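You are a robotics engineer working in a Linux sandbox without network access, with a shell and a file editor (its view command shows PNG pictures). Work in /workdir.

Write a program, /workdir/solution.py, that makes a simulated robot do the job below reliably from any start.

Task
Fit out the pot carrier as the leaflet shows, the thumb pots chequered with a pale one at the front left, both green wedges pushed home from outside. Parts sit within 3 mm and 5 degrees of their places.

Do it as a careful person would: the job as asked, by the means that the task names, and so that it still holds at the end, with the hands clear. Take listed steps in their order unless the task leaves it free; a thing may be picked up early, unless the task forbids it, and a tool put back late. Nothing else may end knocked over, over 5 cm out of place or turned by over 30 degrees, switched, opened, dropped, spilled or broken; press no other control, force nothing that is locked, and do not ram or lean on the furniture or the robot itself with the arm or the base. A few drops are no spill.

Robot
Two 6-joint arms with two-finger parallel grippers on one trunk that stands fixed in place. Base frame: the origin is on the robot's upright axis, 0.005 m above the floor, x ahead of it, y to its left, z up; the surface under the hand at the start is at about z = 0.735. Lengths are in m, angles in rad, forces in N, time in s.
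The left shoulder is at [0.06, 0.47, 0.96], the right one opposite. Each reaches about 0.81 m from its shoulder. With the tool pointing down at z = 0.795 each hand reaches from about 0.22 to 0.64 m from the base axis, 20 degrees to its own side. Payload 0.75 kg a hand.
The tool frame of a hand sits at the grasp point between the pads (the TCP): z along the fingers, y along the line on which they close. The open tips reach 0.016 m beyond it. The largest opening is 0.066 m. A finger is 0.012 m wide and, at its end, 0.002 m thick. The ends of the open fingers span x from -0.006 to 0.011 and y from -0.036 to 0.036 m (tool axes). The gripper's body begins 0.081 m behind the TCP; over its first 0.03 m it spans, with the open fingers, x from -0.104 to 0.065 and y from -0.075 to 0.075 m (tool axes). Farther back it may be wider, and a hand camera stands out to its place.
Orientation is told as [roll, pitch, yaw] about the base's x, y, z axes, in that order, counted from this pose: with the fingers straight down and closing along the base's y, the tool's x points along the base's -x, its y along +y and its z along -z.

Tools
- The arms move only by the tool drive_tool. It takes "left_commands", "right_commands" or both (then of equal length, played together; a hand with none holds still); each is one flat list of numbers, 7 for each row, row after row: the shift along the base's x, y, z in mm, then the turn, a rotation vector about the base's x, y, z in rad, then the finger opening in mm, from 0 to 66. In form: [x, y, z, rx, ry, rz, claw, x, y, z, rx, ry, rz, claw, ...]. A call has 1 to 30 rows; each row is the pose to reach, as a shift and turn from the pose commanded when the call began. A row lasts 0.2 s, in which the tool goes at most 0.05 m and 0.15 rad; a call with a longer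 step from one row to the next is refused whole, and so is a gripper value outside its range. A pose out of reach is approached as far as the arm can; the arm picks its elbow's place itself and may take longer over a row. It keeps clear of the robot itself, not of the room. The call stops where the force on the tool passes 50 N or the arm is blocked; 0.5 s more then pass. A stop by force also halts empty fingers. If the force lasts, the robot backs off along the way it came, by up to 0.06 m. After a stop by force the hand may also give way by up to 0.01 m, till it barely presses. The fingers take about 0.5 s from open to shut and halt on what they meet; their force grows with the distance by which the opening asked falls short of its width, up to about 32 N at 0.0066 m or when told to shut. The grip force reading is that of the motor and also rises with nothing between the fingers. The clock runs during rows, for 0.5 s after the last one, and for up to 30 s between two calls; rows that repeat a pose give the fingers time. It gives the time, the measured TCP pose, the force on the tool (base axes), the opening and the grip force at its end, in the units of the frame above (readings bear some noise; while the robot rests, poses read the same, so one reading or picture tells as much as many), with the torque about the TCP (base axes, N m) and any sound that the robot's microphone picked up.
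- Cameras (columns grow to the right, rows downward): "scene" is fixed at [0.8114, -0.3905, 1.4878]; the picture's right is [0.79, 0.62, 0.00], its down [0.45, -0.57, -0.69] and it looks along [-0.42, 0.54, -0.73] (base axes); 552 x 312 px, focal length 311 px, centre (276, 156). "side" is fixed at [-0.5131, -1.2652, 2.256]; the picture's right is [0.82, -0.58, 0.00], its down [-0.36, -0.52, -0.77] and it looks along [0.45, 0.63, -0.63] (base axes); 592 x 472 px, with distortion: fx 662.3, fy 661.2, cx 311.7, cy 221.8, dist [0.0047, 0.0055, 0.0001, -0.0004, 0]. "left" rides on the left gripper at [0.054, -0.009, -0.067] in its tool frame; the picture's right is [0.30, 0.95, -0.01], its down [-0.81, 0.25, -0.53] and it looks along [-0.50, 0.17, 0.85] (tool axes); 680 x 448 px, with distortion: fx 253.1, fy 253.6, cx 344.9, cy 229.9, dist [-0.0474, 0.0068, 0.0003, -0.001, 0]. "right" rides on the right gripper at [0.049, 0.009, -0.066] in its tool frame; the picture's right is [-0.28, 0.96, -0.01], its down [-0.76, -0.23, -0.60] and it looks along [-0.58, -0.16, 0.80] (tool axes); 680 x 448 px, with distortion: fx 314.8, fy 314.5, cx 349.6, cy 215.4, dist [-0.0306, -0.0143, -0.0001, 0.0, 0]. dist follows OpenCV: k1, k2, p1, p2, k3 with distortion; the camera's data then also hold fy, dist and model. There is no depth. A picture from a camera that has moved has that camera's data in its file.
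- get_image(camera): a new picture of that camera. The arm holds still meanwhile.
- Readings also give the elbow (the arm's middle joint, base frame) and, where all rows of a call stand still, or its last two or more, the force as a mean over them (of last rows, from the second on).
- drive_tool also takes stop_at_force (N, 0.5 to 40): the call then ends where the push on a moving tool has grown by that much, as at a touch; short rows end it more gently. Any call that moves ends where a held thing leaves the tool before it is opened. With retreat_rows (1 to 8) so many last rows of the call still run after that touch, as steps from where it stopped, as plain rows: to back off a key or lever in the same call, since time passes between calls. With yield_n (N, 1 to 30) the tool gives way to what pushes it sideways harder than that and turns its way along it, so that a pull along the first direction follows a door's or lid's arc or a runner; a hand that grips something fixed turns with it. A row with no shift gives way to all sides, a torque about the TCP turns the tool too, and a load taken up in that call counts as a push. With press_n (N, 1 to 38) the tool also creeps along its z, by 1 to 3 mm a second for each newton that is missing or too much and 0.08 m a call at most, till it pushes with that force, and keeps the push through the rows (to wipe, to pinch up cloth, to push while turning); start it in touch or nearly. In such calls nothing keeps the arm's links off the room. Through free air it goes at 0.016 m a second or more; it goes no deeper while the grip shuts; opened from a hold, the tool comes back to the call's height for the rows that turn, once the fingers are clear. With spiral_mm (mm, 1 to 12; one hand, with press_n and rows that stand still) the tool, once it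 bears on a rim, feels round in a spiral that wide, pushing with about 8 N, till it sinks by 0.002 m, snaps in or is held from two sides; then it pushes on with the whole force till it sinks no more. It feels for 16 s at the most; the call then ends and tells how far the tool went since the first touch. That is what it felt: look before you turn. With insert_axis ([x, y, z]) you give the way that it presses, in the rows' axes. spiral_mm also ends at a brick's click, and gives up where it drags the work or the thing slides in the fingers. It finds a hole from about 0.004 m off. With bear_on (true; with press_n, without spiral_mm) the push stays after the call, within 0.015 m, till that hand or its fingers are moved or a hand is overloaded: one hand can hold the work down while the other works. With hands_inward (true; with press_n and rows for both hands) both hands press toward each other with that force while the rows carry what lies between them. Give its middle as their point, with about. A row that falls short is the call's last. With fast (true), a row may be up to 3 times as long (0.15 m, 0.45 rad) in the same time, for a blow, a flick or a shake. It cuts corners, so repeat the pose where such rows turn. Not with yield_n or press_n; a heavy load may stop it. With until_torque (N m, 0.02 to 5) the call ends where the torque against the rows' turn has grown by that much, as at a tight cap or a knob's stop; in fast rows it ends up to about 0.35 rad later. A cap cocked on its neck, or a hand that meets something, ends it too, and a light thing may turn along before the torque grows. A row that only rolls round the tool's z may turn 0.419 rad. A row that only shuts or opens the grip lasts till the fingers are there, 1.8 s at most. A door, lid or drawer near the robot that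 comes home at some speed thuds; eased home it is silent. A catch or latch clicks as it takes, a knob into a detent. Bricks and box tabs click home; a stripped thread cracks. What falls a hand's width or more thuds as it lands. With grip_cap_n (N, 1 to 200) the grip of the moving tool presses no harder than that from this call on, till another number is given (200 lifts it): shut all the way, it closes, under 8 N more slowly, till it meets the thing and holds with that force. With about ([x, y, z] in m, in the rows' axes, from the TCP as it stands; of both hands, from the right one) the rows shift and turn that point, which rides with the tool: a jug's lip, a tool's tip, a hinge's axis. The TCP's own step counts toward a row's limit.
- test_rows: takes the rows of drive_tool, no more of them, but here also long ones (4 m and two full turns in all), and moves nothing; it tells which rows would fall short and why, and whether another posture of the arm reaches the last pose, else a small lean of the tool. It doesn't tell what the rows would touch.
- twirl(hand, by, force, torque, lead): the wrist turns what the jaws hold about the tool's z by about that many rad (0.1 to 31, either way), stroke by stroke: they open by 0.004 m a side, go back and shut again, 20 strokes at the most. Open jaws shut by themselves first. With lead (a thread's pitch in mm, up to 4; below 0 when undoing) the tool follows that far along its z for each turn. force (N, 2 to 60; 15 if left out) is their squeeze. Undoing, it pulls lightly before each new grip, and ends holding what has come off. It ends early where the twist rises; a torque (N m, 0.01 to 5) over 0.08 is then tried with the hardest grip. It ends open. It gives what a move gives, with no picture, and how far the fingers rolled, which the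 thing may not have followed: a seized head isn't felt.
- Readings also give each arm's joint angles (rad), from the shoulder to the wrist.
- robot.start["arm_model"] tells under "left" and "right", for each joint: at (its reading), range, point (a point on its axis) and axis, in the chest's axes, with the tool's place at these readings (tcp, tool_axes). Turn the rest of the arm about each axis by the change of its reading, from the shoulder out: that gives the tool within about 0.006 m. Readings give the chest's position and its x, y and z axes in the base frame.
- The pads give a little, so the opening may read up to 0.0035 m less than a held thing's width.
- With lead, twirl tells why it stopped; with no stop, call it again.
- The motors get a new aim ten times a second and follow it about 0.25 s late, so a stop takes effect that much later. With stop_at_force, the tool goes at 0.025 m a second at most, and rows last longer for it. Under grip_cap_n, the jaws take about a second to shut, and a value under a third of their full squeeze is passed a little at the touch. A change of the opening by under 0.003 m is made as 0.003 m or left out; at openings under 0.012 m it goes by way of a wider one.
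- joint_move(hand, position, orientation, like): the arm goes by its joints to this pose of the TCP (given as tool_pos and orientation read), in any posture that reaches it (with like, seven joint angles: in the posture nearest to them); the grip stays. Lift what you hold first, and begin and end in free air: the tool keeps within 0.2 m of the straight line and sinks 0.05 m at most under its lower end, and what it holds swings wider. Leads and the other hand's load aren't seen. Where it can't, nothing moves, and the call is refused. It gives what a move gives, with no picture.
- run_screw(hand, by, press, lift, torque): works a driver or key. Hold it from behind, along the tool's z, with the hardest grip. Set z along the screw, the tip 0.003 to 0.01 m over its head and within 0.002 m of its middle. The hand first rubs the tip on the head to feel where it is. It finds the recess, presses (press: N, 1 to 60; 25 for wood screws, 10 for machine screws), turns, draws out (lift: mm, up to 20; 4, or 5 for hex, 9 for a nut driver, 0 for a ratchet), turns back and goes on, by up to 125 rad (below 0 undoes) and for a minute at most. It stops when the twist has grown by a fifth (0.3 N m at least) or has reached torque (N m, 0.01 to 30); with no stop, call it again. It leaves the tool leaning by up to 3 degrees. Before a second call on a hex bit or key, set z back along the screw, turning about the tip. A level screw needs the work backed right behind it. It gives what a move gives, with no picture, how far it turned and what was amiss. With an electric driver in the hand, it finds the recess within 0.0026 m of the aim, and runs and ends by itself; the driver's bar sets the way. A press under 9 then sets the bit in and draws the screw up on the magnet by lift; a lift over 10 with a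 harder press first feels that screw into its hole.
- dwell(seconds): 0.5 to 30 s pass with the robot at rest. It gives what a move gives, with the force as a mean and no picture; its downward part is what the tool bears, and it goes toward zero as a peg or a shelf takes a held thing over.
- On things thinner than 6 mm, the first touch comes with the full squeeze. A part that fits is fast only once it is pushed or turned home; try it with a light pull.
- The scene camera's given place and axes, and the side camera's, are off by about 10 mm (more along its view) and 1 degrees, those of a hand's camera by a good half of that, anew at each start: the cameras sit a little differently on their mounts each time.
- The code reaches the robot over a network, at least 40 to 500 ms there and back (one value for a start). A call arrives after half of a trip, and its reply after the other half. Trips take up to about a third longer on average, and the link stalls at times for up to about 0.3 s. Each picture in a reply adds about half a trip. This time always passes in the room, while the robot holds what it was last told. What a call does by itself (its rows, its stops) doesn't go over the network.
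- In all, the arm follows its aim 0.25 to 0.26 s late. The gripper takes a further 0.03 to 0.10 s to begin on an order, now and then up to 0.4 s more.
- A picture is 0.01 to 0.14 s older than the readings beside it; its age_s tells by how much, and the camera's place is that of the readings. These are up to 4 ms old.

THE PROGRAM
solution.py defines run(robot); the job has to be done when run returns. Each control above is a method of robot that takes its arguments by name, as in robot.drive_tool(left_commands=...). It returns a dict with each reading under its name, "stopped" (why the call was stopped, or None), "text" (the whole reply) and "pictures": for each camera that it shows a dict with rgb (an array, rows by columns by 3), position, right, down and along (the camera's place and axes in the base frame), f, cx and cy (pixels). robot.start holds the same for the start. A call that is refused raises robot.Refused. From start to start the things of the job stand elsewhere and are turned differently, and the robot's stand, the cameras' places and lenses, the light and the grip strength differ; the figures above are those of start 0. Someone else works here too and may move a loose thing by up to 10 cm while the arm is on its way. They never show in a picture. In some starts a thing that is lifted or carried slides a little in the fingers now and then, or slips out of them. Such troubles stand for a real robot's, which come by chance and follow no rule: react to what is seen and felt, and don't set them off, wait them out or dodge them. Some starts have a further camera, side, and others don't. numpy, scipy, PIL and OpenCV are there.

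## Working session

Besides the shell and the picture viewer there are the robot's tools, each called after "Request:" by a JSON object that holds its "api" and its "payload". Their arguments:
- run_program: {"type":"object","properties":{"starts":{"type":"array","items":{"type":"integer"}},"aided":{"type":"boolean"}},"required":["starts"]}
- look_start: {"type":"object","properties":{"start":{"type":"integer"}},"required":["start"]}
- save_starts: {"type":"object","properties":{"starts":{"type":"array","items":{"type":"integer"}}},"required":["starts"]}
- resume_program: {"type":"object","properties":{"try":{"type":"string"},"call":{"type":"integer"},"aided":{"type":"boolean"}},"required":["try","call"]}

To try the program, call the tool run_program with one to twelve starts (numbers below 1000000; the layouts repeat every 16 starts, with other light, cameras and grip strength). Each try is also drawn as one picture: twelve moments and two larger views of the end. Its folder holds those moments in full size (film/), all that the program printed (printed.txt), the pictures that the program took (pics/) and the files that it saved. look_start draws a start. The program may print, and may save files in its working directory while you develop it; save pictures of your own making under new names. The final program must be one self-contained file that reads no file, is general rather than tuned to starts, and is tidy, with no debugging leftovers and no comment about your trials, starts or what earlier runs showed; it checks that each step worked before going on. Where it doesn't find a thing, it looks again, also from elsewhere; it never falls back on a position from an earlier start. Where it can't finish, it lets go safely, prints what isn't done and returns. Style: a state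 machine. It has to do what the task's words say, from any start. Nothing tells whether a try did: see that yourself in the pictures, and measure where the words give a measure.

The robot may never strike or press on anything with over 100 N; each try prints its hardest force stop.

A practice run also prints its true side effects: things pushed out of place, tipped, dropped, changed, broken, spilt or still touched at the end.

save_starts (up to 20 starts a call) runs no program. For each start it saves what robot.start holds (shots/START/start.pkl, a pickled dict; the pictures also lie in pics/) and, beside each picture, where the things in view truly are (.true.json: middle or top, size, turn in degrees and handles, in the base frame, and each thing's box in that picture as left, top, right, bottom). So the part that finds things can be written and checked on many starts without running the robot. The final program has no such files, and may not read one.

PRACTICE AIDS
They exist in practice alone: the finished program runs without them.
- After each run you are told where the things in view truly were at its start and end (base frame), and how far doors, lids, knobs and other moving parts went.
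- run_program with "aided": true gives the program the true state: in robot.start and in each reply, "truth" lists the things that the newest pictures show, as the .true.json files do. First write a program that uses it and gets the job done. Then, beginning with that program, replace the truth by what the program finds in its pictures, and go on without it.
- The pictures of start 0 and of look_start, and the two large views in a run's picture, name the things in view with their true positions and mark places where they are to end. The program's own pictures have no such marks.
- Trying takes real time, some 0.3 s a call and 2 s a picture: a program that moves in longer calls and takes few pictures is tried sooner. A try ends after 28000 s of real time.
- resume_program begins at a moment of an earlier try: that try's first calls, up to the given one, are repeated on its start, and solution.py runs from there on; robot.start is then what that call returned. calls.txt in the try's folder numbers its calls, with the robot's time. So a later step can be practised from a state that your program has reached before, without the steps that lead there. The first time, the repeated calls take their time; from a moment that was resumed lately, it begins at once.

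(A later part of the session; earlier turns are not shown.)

```bash
cd /workdir && wc -l src/*.py dev/*.py && ls runs 2>/dev/null | tail -5; ls
```

```text
   250 src/a_geom.py
   208 src/b_parts.py
   271 src/c_vision.py
   347 src/d_world.py
   214 src/e_search.py
   132 src/e_space.py
   188 src/f_arms.py
   365 src/g_plan.py
   152 src/h_eyes.py
   538 src/i_job.py
    10 dev/alltruth.py
    64 dev/base0.py
    28 dev/bias.py
     6 dev/build.py
    19 dev/car1.py
    17 dev/car2.py
    15 dev/car3.py
    18 dev/dry.py
   166 dev/e1.py
     8 dev/ed.py
    25 dev/ent.py
    13 dev/feeds.py
    22 dev/fing1.py
    20 dev/fing2.py
    31 dev/fing3.py
    14 dev/fv.py
    12 dev/grip1.py
    24 dev/grip2.py
    54 dev/hooks.py
    10 dev/hopsd.py
    19 dev/jv.py
    30 dev/kin1.py
    14 dev/ld.py
  2665 dev/lib.py
    89 dev/mfit.py
    12 dev/mont.py
    21 dev/ov.py
    34 dev/parts1.py
    12 dev/plot.py
    34 dev/pot1.py
    31 dev/pot2.py
    24 dev/rec.py
    16 dev/rel.py
    18 dev/replay.py
    13 dev/rp.py
    15 dev/skip.py
     8 dev/slack.py
    14 dev/slides.py
  2749 dev/sol_018.py
    26 dev/t_car.py
    24 dev/t_ekf.py
    21 dev/t_find.py
    16 dev/t_fing.py
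    15 dev/t_force.py
    14 dev/t_fric.py
    20 dev/t_grip.py
    13 dev/t_grip2.py
    17 dev/t_grip3.py
    20 dev/t_ik.py
    13 dev/t_ik2.py
    12 dev/t_ik3.py
    21 dev/t_mask.py
    25 dev/t_met.py
    11 dev/t_met2.py
    18 dev/t_miss.py
    15 dev/t_one.py
    11 dev/t_ov.py
    39 dev/t_plan.py
    25 dev/t_play.py
    13 dev/t_scenes.py
    14 dev/t_shade.py
     8 dev/t_show.py
    14 dev/t_sign.py
    18 dev/t_sign2.py
    25 dev/t_stand.py
    15 dev/t_sup.py
    12 dev/t_wall.py
    15 dev/t_way.py
    12 dev/top.py
    29 dev/tr.py
     8 dev/tt.py
    15 dev/tv.py
     9 dev/v4.py
    18 dev/why.py
    18 dev/x_body.py
    28 dev/x_creep.py
    30 dev/x_dip.py
    24 dev/x_hop.py
    30 dev/x_survey.py
  9790 total
019_start52
019_start53
019_start54
019_start55
019_start60
dev
env.sh
pics
runs
scenes
shots
snaps.pkl
solution.py
src
start0
trace.txt
v
```

```bash
cd /workdir && cat src/i_job.py
```

```text
# ---------------------------------------------------------------- the job

class State(enum.Enum):
    SURVEY = "survey"
    CHOOSE = "choose"
    SEARCH = "search"
    APPROACH = "approach"
    GRIP = "grip"
    TOW = "tow"
    LIFT = "lift"
    CARRY = "carry"
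    SET_DOWN = "set_down"
    ENTER = "enter"
    FEED = "feed"
    RELEASE = "release"
    CHECK = "check"
    RECOVER = "recover"
    REVIEW = "review"
    FINISH = "finish"
    END = "end"


class Fitter:
    """The state machine: each state is a method that returns the next state."""

    def __init__(self, robot):
        self.robot, self.scene = robot, Scene(robot.start)
        self.arms = {hand: Arm(robot, self.scene, hand) for hand in self.scene.hands.values()}
        self.eyes = Eyes(self.scene, self.arms)
        self.carrier = self.carrier_place = self.seat = self.move = self.watcher = None
        self.seats, self.done, self.reviewed, self.last_seen = [], set(), set(), None
        self.dither, self.random = np.zeros(6), np.random.default_rng(0)
        self.troubles = self.searches = self.returns = 0

    def run(self):
        state = State.SURVEY
        while state is not State.END:
            try:
                state = getattr(self, state.value)()
            except (Trouble, self.robot.Refused) as trouble:
                state = self.after_trouble(state, trouble)
        undone = [seat.name for seat in self.seats if seat not in self.done]
        if undone or not self.seats:
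            print("Not done:", ", ".join(undone) or "everything, as the carrier wasn't found")
        else:
            print("The pot carrier is fitted out.")

    def after_trouble(self, state, trouble):
        print(f"{state.value}: {trouble}")
        self.troubles += 1
        if state is State.FINISH:
            return State.END
        return State.RECOVER if self.troubles < 25 else State.FINISH

    # ------------------------------------------------------------ helpers

    @property
    def arm(self):
        return self.arms[self.move.hand]

    @property
    def holding(self):
        return self.move is not None and self.scene.held_by(self.move.hand) is not None

    def loose_parts(self, seat):
        parts = [part for part in self.scene.of_kind(seat.kind)
                 if all(part is not other.part for other in self.seats)]
        if seat.pale is None or not parts:
            return parts
        shades = {pot: np.median(pot.shades) for pot in self.scene.of_kind("pot") if pot.shades}
        middle = np.mean(np.percentile(list(shades.values()), (20, 80)))
        return [pot for pot in parts if pot in shades and (shades[pot] > middle) == seat.pale]

    def errors(self, part, seat):
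        """How far the part's leading corners are beside their way in, and have yet to go."""
        corners = np.array(list(itertools.product(*zip(part.solid.low, part.solid.high))))
        home = seat.nearest(part.place, self.scene.scale)
        goals = apply(home, corners * self.scene.scale)
        leading = (goals - goals.mean(0)) @ seat.way < 0
        apart = (apply(part.place, corners * self.scene.scale) - goals)[leading]
        to_go = apart @ seat.way
        return np.abs((apart - np.outer(to_go, seat.way)) @ home[:3, :3]).max(), to_go.max()

    def beside(self):
        return self.errors(self.move.part, self.move.seat)[0]

    def way_left(self):
        return self.errors(self.move.part, self.move.seat)[1]

    def has_entered(self):
        seat = self.move.seat
        return self.beside() < 8 * MM and self.way_left() < seat.entry * self.scene.scale - 2.2 * MM

    def is_home(self, part, seat, slack=1.0):
        scale = self.scene.scale
        middle = pose(part.solid.middle * scale)
        error = offset(seat.nearest(part.place, scale) @ middle, part.place @ middle)
        return (np.linalg.norm(error[:3]) < 1.9 * MM * slack
                and np.linalg.norm(error[3:]) < 3.6 * DEG * slack
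                and self.errors(part, seat)[1] < 2.2 * MM * slack)

    def tool_at_part(self, height):
        tool = self.move.grip.tool(self.move.part.place, self.move.slack)
        return shifted(tool, rise_of(tool) * height)

    def tool_for(self, height):
        """The tool's pose with the held part that far from home; a wedge keeps its head up."""
        seat, part = self.move.seat, self.move.part
        home = nudged(seat.places(self.scene.scale)[self.move.twin], self.dither)
        early = np.clip(height / 0.026, 0, 1)
        off_the_bottom = UP * (1 - seat.way[2]) * (1 + 0.9 * early) * MM
        return pose(home[:3, 3] + seat.way * height + off_the_bottom,
                    rot_exp(np.cross(seat.way, UP) * early * 2 * DEG) @ home[:3, :3]) @ inv(part.local)

    def off_aim(self, tool, along_weight):
        """How far the held part's ends are from where that tool pose would have them."""
        part, way = self.move.part, self.move.seat.way
        ends = np.outer((-1, 1), part.solid.high * (1, 0, 0))
        apart = apply(tool @ part.local, ends) - apply(part.place, ends)
        beside = np.linalg.norm(apart - np.outer(apart @ way, way), axis=1)
        return max(*beside, along_weight * abs(apart.mean(0) @ way))

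    def hover(self, height, near):
        """Hops to that far from home until the part is seen to have come near enough."""
        for tries in range(14):
            self.arm.hop(self.tool_for(height), self.move.seat.way)
            if self.off_aim(self.tool_for(height), 0.4) < near or tries % 5 == 4:
                self.watch()
                if self.off_aim(self.tool_for(height), 0.4) < 1.25 * near:
                    return
            near *= 1.1
        raise Trouble(f"the arm doesn't hold the {self.move.part.kind} steady")

    def try_elsewhere(self):
        """Shifts and turns the aim a little, in case the pictures mislead."""
        x, y, turn = self.random.uniform(-0.7, 0.7, 3) * MM
        self.dither = np.array([x, y, 0, 0, 0, 0.6 * turn / self.move.part.solid.radius])

    def part_has_moved(self):
        way = offset(self.move.start, self.move.part.place)
        return np.linalg.norm(way[:3]) > 0.01 or np.linalg.norm(way[3:]) > 10 * DEG

    def has_slid(self, slack):
        way = offset(self.move.hold, inv(self.move.part.local) @ AT_PINCH) / slack
        return np.linalg.norm(way[:3]) > 3 * MM or np.linalg.norm(way[3:]) > 2.5 * DEG

    def check_hold(self):
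        move = self.move
        if move.hand.gap < max(move.grip.width - 0.009, 0.0008):
            self.lose(move.part)
            raise Trouble(f"the {move.part.kind} is not in the fingers")

    def unseat(self, part):
        for seat in self.seats:
            if seat.part is part:
                seat.part = None
                self.done.discard(seat)

    def lose(self, part):
        self.unseat(part)
        self.last_seen = part.place[:3, 3]
        if part is not self.carrier:
            self.scene.remove(part)

    def post_watcher(self):
        """Takes the other hand to where its camera sees the part go in."""
        move, seat, other = self.move, self.move.seat, self.scene.other_hand(self.move.hand)
        entering = self.tool_for(seat.entry / 2) @ move.part.local
        keep_off = [shape for height in (0, seat.entry + 0.05)
                    for shape in self.arm.shapes(self.tool_for(height))]
        posted = seat.tight and self.eyes.go_see_part(other, move.part, entering, 0.22, 55,
                                                      keep_off=keep_off)
        self.watcher = other if posted else None

    def watch(self):
        """Measures the part against its seat, from its own hand and from the other."""
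        part, base = self.move.part, self.move.seat.parent
        if self.holding:
            self.check_hold()
            self.scene.loosen(part, jolt(part) / 25 ** 2)
        self.scene.loosen(self.carrier, jolt(self.carrier) / 20 ** 2)
        bases = [base] if base in self.scene.bodies else []
        self.eyes.look(self.move.hand, *bases, part, second=self.watcher)
        if self.holding and bases and (base.misses or part.misses > 1):
            raise Trouble(f"the {part.kind} can't be seen against the {base.kind}")
        if self.holding and self.has_slid(3):
            raise Trouble(f"the {part.kind} has slid in the fingers")

    def let_go(self):
        """Takes any load off the arm, opens the fingers and draws them up; where the part was."""
        move, arm = self.move, self.arm
        if move.seat.tight or move.towed:
            arm.follow([move.hand.read], touching=True)
        place = move.part.place
        arm.set_claw(min(OPEN, max(move.grip.width, move.hand.gap) + LET_GO))
        arm.glide(shifted(move.hand.place, UP * 0.04), 0.01)
        return place

    def replan_put(self, give_up):
        """Fits the move to how the part now sits in the fingers; if need be it is set aside."""
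        move, scene = self.move, self.scene
        planner, grip = Planner(scene, move.part), copy.copy(move.grip)
        grip.local, grip.width = inv(move.part.local), max(grip.width, move.hand.gap)
        move.hold = grip.local @ AT_PINCH
        seats = [] if give_up else [move.seat]
        if move.part.kind == "sign":
            seats += [Seat("stand", "sign", stand, pose(UP * STAND_FLOOR * MM),
                           [STAND_HIGH - STAND_FLOOR]) for stand in scene.of_kind("stand")]
        for seat in seats:
            twin = planner.put(move.hand, grip, seat)[1]
            if twin is not None:
                move.seat, move.twin = seat, twin
                return
        now = {(move.hand, grip): 0}
        then = [planner.puts(self.seat)] if self.seat and self.seat.kind == move.part.kind else []
        stop = planner.best_stop(now, *then)[1] or planner.best_stop(now)[1]
        if stop is None:
            raise Trouble(f"there is no place to set the {move.part.kind} down")
        move.seat, move.twin = stop, 0

    def set_down_here(self):
        """Lowers the held part onto whatever is under it, and lets go."""
        hand, part = self.move.hand, self.move.part
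        others, tool = self.scene.shapes([part]), hand.place
        while room_for(self.scene, self.arm.shapes(tool), others, 0.002) > 0.001:
            tool = shifted(tool, -UP * 0.002)
        self.arm.glide(tool, touching=True)
        self.let_go()
        self.lose(part)

    # ------------------------------------------------------------ states

    def survey(self):
        """Looks the table over and finds the carrier and the parts."""
        scene, pictures = self.scene, []
        with scene.looking_back():
            for name, hand in scene.hands.items():
                picture = scene.take_in(hand, self.robot.start["pictures"][name])
                scene.see_fingers(picture)
                hand.table_hue = picture.table_hue
                pictures.append(picture)
        self.eyes.map_ground(pictures)
        for scatter in (0, 0.04, 0.08):
            pictures += self.eyes.scan_table(scatter)
            with scene.looking_back():
                self.carrier = find_carrier(scene, pictures)
            if self.carrier:
                self.eyes.settle(pictures)
                self.eyes.find_missing(pictures)
                self.seats, self.carrier_place = leaflet_steps(self.carrier), self.carrier.place
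                return State.CHOOSE
        return State.FINISH

    def choose(self):
        """Plans the next move toward the first step of the leaflet that isn't done."""
        seat = self.seat = next((seat for seat in self.seats if seat not in self.done), None)
        if self.carrier.misses > 1:
            return State.SEARCH
        if (seat is None or seat.kind == "handle") and not self.done <= self.reviewed:
            return State.REVIEW
        if seat is None:
            return self.choose_way_back()
        if len(self.scene.of_kind(seat.kind)) < COUNTS[seat.kind]:
            return State.SEARCH
        self.searches = 0
        parts = [seat.part] if seat.part else self.loose_parts(seat)
        self.move = plan_move(self.scene, parts, seat)[1] if parts else None
        seat.tries += 1
        if self.move is None or seat.tries > 10:
            print(f"There is no way left to fit the {seat.name}.")
            return State.FINISH
        return State.APPROACH

    def choose_way_back(self):
        """Has the carrier slid back if it has come far from where it stood."""
        way = offset(self.carrier.place, self.carrier_place)
        self.returns += 1
        if self.returns > 3 or (np.hypot(*way[:2]) < 0.038 and abs(way[5]) < 23 * DEG):
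            return State.FINISH
        places = [nudged(self.carrier.place, way * share) for share in (0.8, 1)]
        self.move = best_of(plan_tows(self.scene, self.carrier, places))[1]
        return State.APPROACH if self.move else State.FINISH

    def search(self):
        """Looks for what is missing, first round where it was last seen, then everywhere."""
        self.searches += 1
        if self.searches > 6:
            print("A part is nowhere to be seen.")
            return State.FINISH
        near, self.last_seen, before = self.last_seen, None, self.carrier.place
        if self.carrier.misses > 1:
            pictures = self.eyes.scan_round(before[:3, 3])
            with self.scene.looking_back():
                if not refind_carrier(self.scene, pictures, self.carrier):
                    return State.SEARCH
            self.carrier_place = self.carrier.place @ inv(before) @ self.carrier_place
            self.eyes.map_ground(pictures)
        else:
            self.eyes.find_missing(self.eyes.scan_table(0.04) if near is None
                                   else self.eyes.scan_round(near), self.searches - 1)
        return State.CARRY if self.holding else State.CHOOSE

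    def approach(self):
        """Brings the open hand over the part, and sees that this is still there."""
        move, arm = self.move, self.arm
        hand, part = move.hand, move.part
        self.eyes.make_room(hand)
        self.watcher, self.dither = None, np.zeros(6)
        arm.open_aloft(move.opening)
        arm.go_above(self.tool_at_part(0.03))
        self.eyes.look(hand, part, wide=True)
        if not (part.parent.seen if part.seen is None else part.seen):
            if not self.eyes.inspect(hand, part, 1):
                self.lose(part)
                raise Trouble(f"the {part.kind} is no longer where it was")
            arm.open_aloft(move.opening)
        if self.part_has_moved():
            return State.CHOOSE
        arm.reach(self.tool_at_part(0.03))
        return State.GRIP

    def grip(self):
        """Takes the fingers down round the part by sight, and shuts them."""
        move, arm, reached = self.move, self.arm, []
        for tries in range(9):
            self.eyes.look(move.hand, move.part)
            if move.part.misses or move.part.parent.misses or self.part_has_moved():
                raise Trouble(f"the {move.part.kind} has moved")
            goal = self.tool_at_part(0) @ AT_PINCH
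            height = (move.hand.place @ AT_PINCH - goal)[:3, 3] @ rise_of(goal)
            miss = np.abs(offset(self.tool_at_part(height) @ AT_PINCH, move.hand.place @ AT_PINCH)[:3])
            held_up = len(reached) > 2 and min(reached[-2:]) > 1.7 * MM and height > 0.7 * reached[-2]
            ease = MM * (1 + max(held_up, (tries - 2) / 3))
            if abs(height) < 1.7 * ease and (miss < np.array([2, 1.4, 2]) * ease).all():
                arm.set_claw(0)
                return State.TOW if move.towed else State.LIFT
            if held_up:
                break
            astride = (miss < np.array([4, 2.2, 4]) * (ease + MM * (height < 0.01))).all()
            reached = reached + [height] if astride else []
            arm.glide(self.tool_at_part(0 if astride else 0.025), 0.008)
        raise Trouble(f"the fingers don't get round the {move.part.kind}")

    def tow(self):
        """Draws the part over the table."""
        move, scene, part = self.move, self.scene, self.move.part
        start, goal = part.place, move.seat.places(scene.scale)[0]
        hold = inv(start) @ move.hand.place
        steps = int(np.linalg.norm(((goal - start) @ hold)[:3, 3]) / 0.02) + 1
        for step in range(steps):
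            before = move.hand.place
            self.arm.glide(between(start, goal, (step + 1) / steps) @ hold, 0.004, touching=True)
            motion = move.hand.place @ inv(before)
            guess = pose((*(motion @ part.place)[:2, 3], start[2, 3]),
                         rot_z(yaw_of(motion)) @ part.place[:3, :3])
            scene.put(part, scene.table, guess, jolt(part))
            self.eyes.look(move.hand, part)
        self.let_go()
        scene.loosen(part, jolt(part))
        self.eyes.inspect(move.hand, part, 1)
        if part is self.carrier:
            self.reviewed.clear()
        return State.CHOOSE

    def lift(self):
        """Lifts the part and sees how it sits in the fingers; one that is in its seat stays."""
        move, scene = self.move, self.scene
        hand, part, seat = move.hand, move.part, move.seat
        in_seat = seat.part is part and self.has_entered()
        way_out = next((each.way for each in self.seats if each.part is part), UP)
        miss = offset(self.tool_at_part(0) @ AT_PINCH, hand.place @ AT_PINCH) * (1, 0, 1, 0, 1, 0)
        squared = nudged(hand.place @ AT_PINCH, -miss) @ inv(move.grip.local @ AT_PINCH)
        unsquared = offset(squared, part.place) * 0.4 * (part.kind not in SLATS)
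        self.unseat(part)
        scene.put(part, hand, squared, np.outer(unsquared, unsquared))
        scene.loosen(part, jolt(part) / 6 + about_pinch(part, doubt(0.12, 0.25)))
        self.check_hold()
        if in_seat:
            move.twin = seat.twin_of(part.place)
            self.post_watcher()
            self.watch()
            return State.FEED if seat.tight else State.SET_DOWN
        self.arm.glide(shifted(hand.place, way_out * 0.04), 0.01, touching=True)
        self.check_hold()
        self.eyes.look(hand, part)
        return State.CARRY

    def carry(self):
        """Brings the part to just before its seat."""
        move, arm = self.move, self.arm
        self.replan_put(give_up=move.troubles > 1)
        seat, self.dither = move.seat, np.zeros(6)
        clear, aloft = seat.entry + 0.018, UP * (1 - seat.way[2]) * 0.012
        arm.go_above(self.tool_for(clear))
        self.check_hold()
        self.eyes.look(move.hand, self.carrier, move.part, wide=True)
        if seat.parent.misses:
            self.eyes.inspect(move.hand, seat.parent, 1)
            raise Trouble(f"the {seat.parent.kind} has moved")
        if self.has_slid(1):
            return State.CARRY
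        self.post_watcher()
        for tries in range(4):
            arm.reach(shifted(self.tool_for(clear), aloft))
            self.watch()
            if self.off_aim(shifted(self.tool_for(clear), aloft), 0) < (4 + tries) * MM:
                return State.ENTER if seat.tight else State.SET_DOWN
        raise Trouble(f"the arm doesn't bring the {move.part.kind} to its place")

    def set_down(self):
        """Lowers the part onto its place, and tries again until it stands right."""
        move, seat = self.move, self.move.seat
        for tries in range(6):
            self.hover(5 * MM, 0.8 * MM if seat is self.seat else 3 * MM)
            self.arm.dip(self.way_left() + (0.8 + 0.5 * tries) * MM, UP)
            self.watch()
            if self.way_left() < (1.3 + 0.4 * tries) * MM:
                if seat is not self.seat or self.is_home(move.part, seat, 0.7 + 0.1 * tries):
                    return State.RELEASE
                miss = offset(seat.nearest(move.part.place, self.scene.scale), move.part.place)
                self.dither[:2] -= np.clip(miss[:2], -2 * MM, 2 * MM) / 2
        raise Trouble(f"the {move.part.kind} doesn't come down on its place")

    def enter(self):
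        """Lines the part up and dips it into its seat, again and again till it is in."""
        move, seat = self.move, self.move.seat
        gate = seat.entry * self.scene.scale
        for tries in range(7):
            if tries > 1:
                self.try_elsewhere()
            before, near = (2.5, 0.9) if seat.kind == "wedge" else (4, 0.55)
            self.hover(gate + before * MM, near * MM)
            self.arm.dip(self.way_left() - gate + 4.5 * MM, seat.way)
            self.watch()
            if self.has_entered():
                return State.FEED
        raise Trouble(f"the {move.part.kind} won't go in")

    def feed(self):
        """Pushes the part home by steps, and eases off where it sticks."""
        gates, stalls = self.move.seat.gates * self.scene.scale, 0
        while (left := self.way_left()) > 0.8 * MM and stalls < 5:
            height = max(left - (0.008 if stalls else 0.016), -1.5 * MM,
                         *(gate - 6 * MM for gate in gates if gate < left + 1.5 * MM))
            self.arm.glide(self.tool_for(height), 0.004, touching=True)
            self.watch()
            if self.way_left() > 0.7 * left + 0.3 * height:
                if self.way_left() < 1.6 * MM:
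                    break
                stalls += 1
                self.try_elsewhere()
                self.arm.glide(self.tool_for(self.way_left() + 2.5 * MM), touching=True)
                self.watch()
        if not self.has_entered():
            raise Trouble(f"the {self.move.part.kind} won't go in")
        return State.RELEASE

    def release(self):
        move, scene, place = self.move, self.scene, self.let_go()
        sunk = (move.seat.nearest(place, scene.scale) - place)[2, 3]
        scene.put(move.part, move.seat.parent, shifted(place, UP * max(0, sunk)),
                  doubt((0.2, 0.2, 0.6), 0.3))
        move.seat.part = move.part
        for body in scene.bodies:
            if body is move.part or body.parent is self.carrier:
                scene.loosen(body, jolt(body) / (5 if body is move.part else 20))
        return State.CHECK

    def check(self):
        """Sees whether the part sits in its place, from more sides where one look leaves doubt."""
        seat, part = self.move.seat, self.move.part
        self.watch()
        if seat is self.seat:
            self.done.add(seat)
            self.reviewed.discard(seat)
            if not (part.seen and self.is_home(part, seat, 0.85)):
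                self.look_closer(self.move.hand, seat)
        return State.CHOOSE

    def look_closer(self, hand, seat, slack=1.0):
        self.done.discard(seat)
        self.eyes.make_room(hand)
        if not self.eyes.inspect(hand, seat.part, 2):
            self.lose(seat.part)
            raise Trouble(f"the {seat.name} doesn't show in its seat")
        if self.is_home(seat.part, seat, slack):
            self.done.add(seat)

    def recover(self):
        """Backs the hands out after trouble; a held part gets another try or is set aside."""
        move = self.move
        if move:
            move.part.failed_holds.append((move.hand, move.grip))
        if self.holding:
            move.troubles += 1
            if move.troubles > 4:
                self.set_down_here()
            else:
                back = move.seat.entry + 0.02 - self.way_left()
                if back > 0 and self.beside() < 0.02:
                    self.arm.glide(shifted(move.hand.place, move.seat.way * back), touching=True)
                self.arm.rise()
                self.eyes.make_room(move.hand)
                self.check_hold()
                self.eyes.look(move.hand, self.carrier, move.part, wide=True)
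                return State.SEARCH if self.carrier.misses > 1 else State.CARRY
        for arm in self.arms.values():
            if arm.claw < arm.hand.gap - 0.002:
                arm.set_claw(min(OPEN, arm.hand.gap + LET_GO))
            arm.rise()
        return State.CHOOSE if self.seats else State.SURVEY

    def review(self):
        """Looks over what stands out of the carrier, and takes back any step that has not held."""
        hand = self.eyes.nearest_hand(self.carrier.place[:3, 3])
        seats = [seat for seat in self.seats if seat in self.done and "divider" not in seat.kind]
        self.reviewed = set(self.done)
        self.eyes.make_room(hand)
        self.eyes.inspect(hand, self.carrier, 2, [seat.part for seat in seats])
        for seat in seats:
            if seat.part.misses or not self.is_home(seat.part, seat, 1.15):
                self.look_closer(hand, seat, 1.2)
        return State.CHOOSE

    def finish(self):
        if self.holding:
            self.set_down_here()
        for arm in self.arms.values():
            arm.rise()
        for arm in self.arms.values():
            arm.park()
        return State.END


def run(robot):
    Fitter(robot).run()
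```

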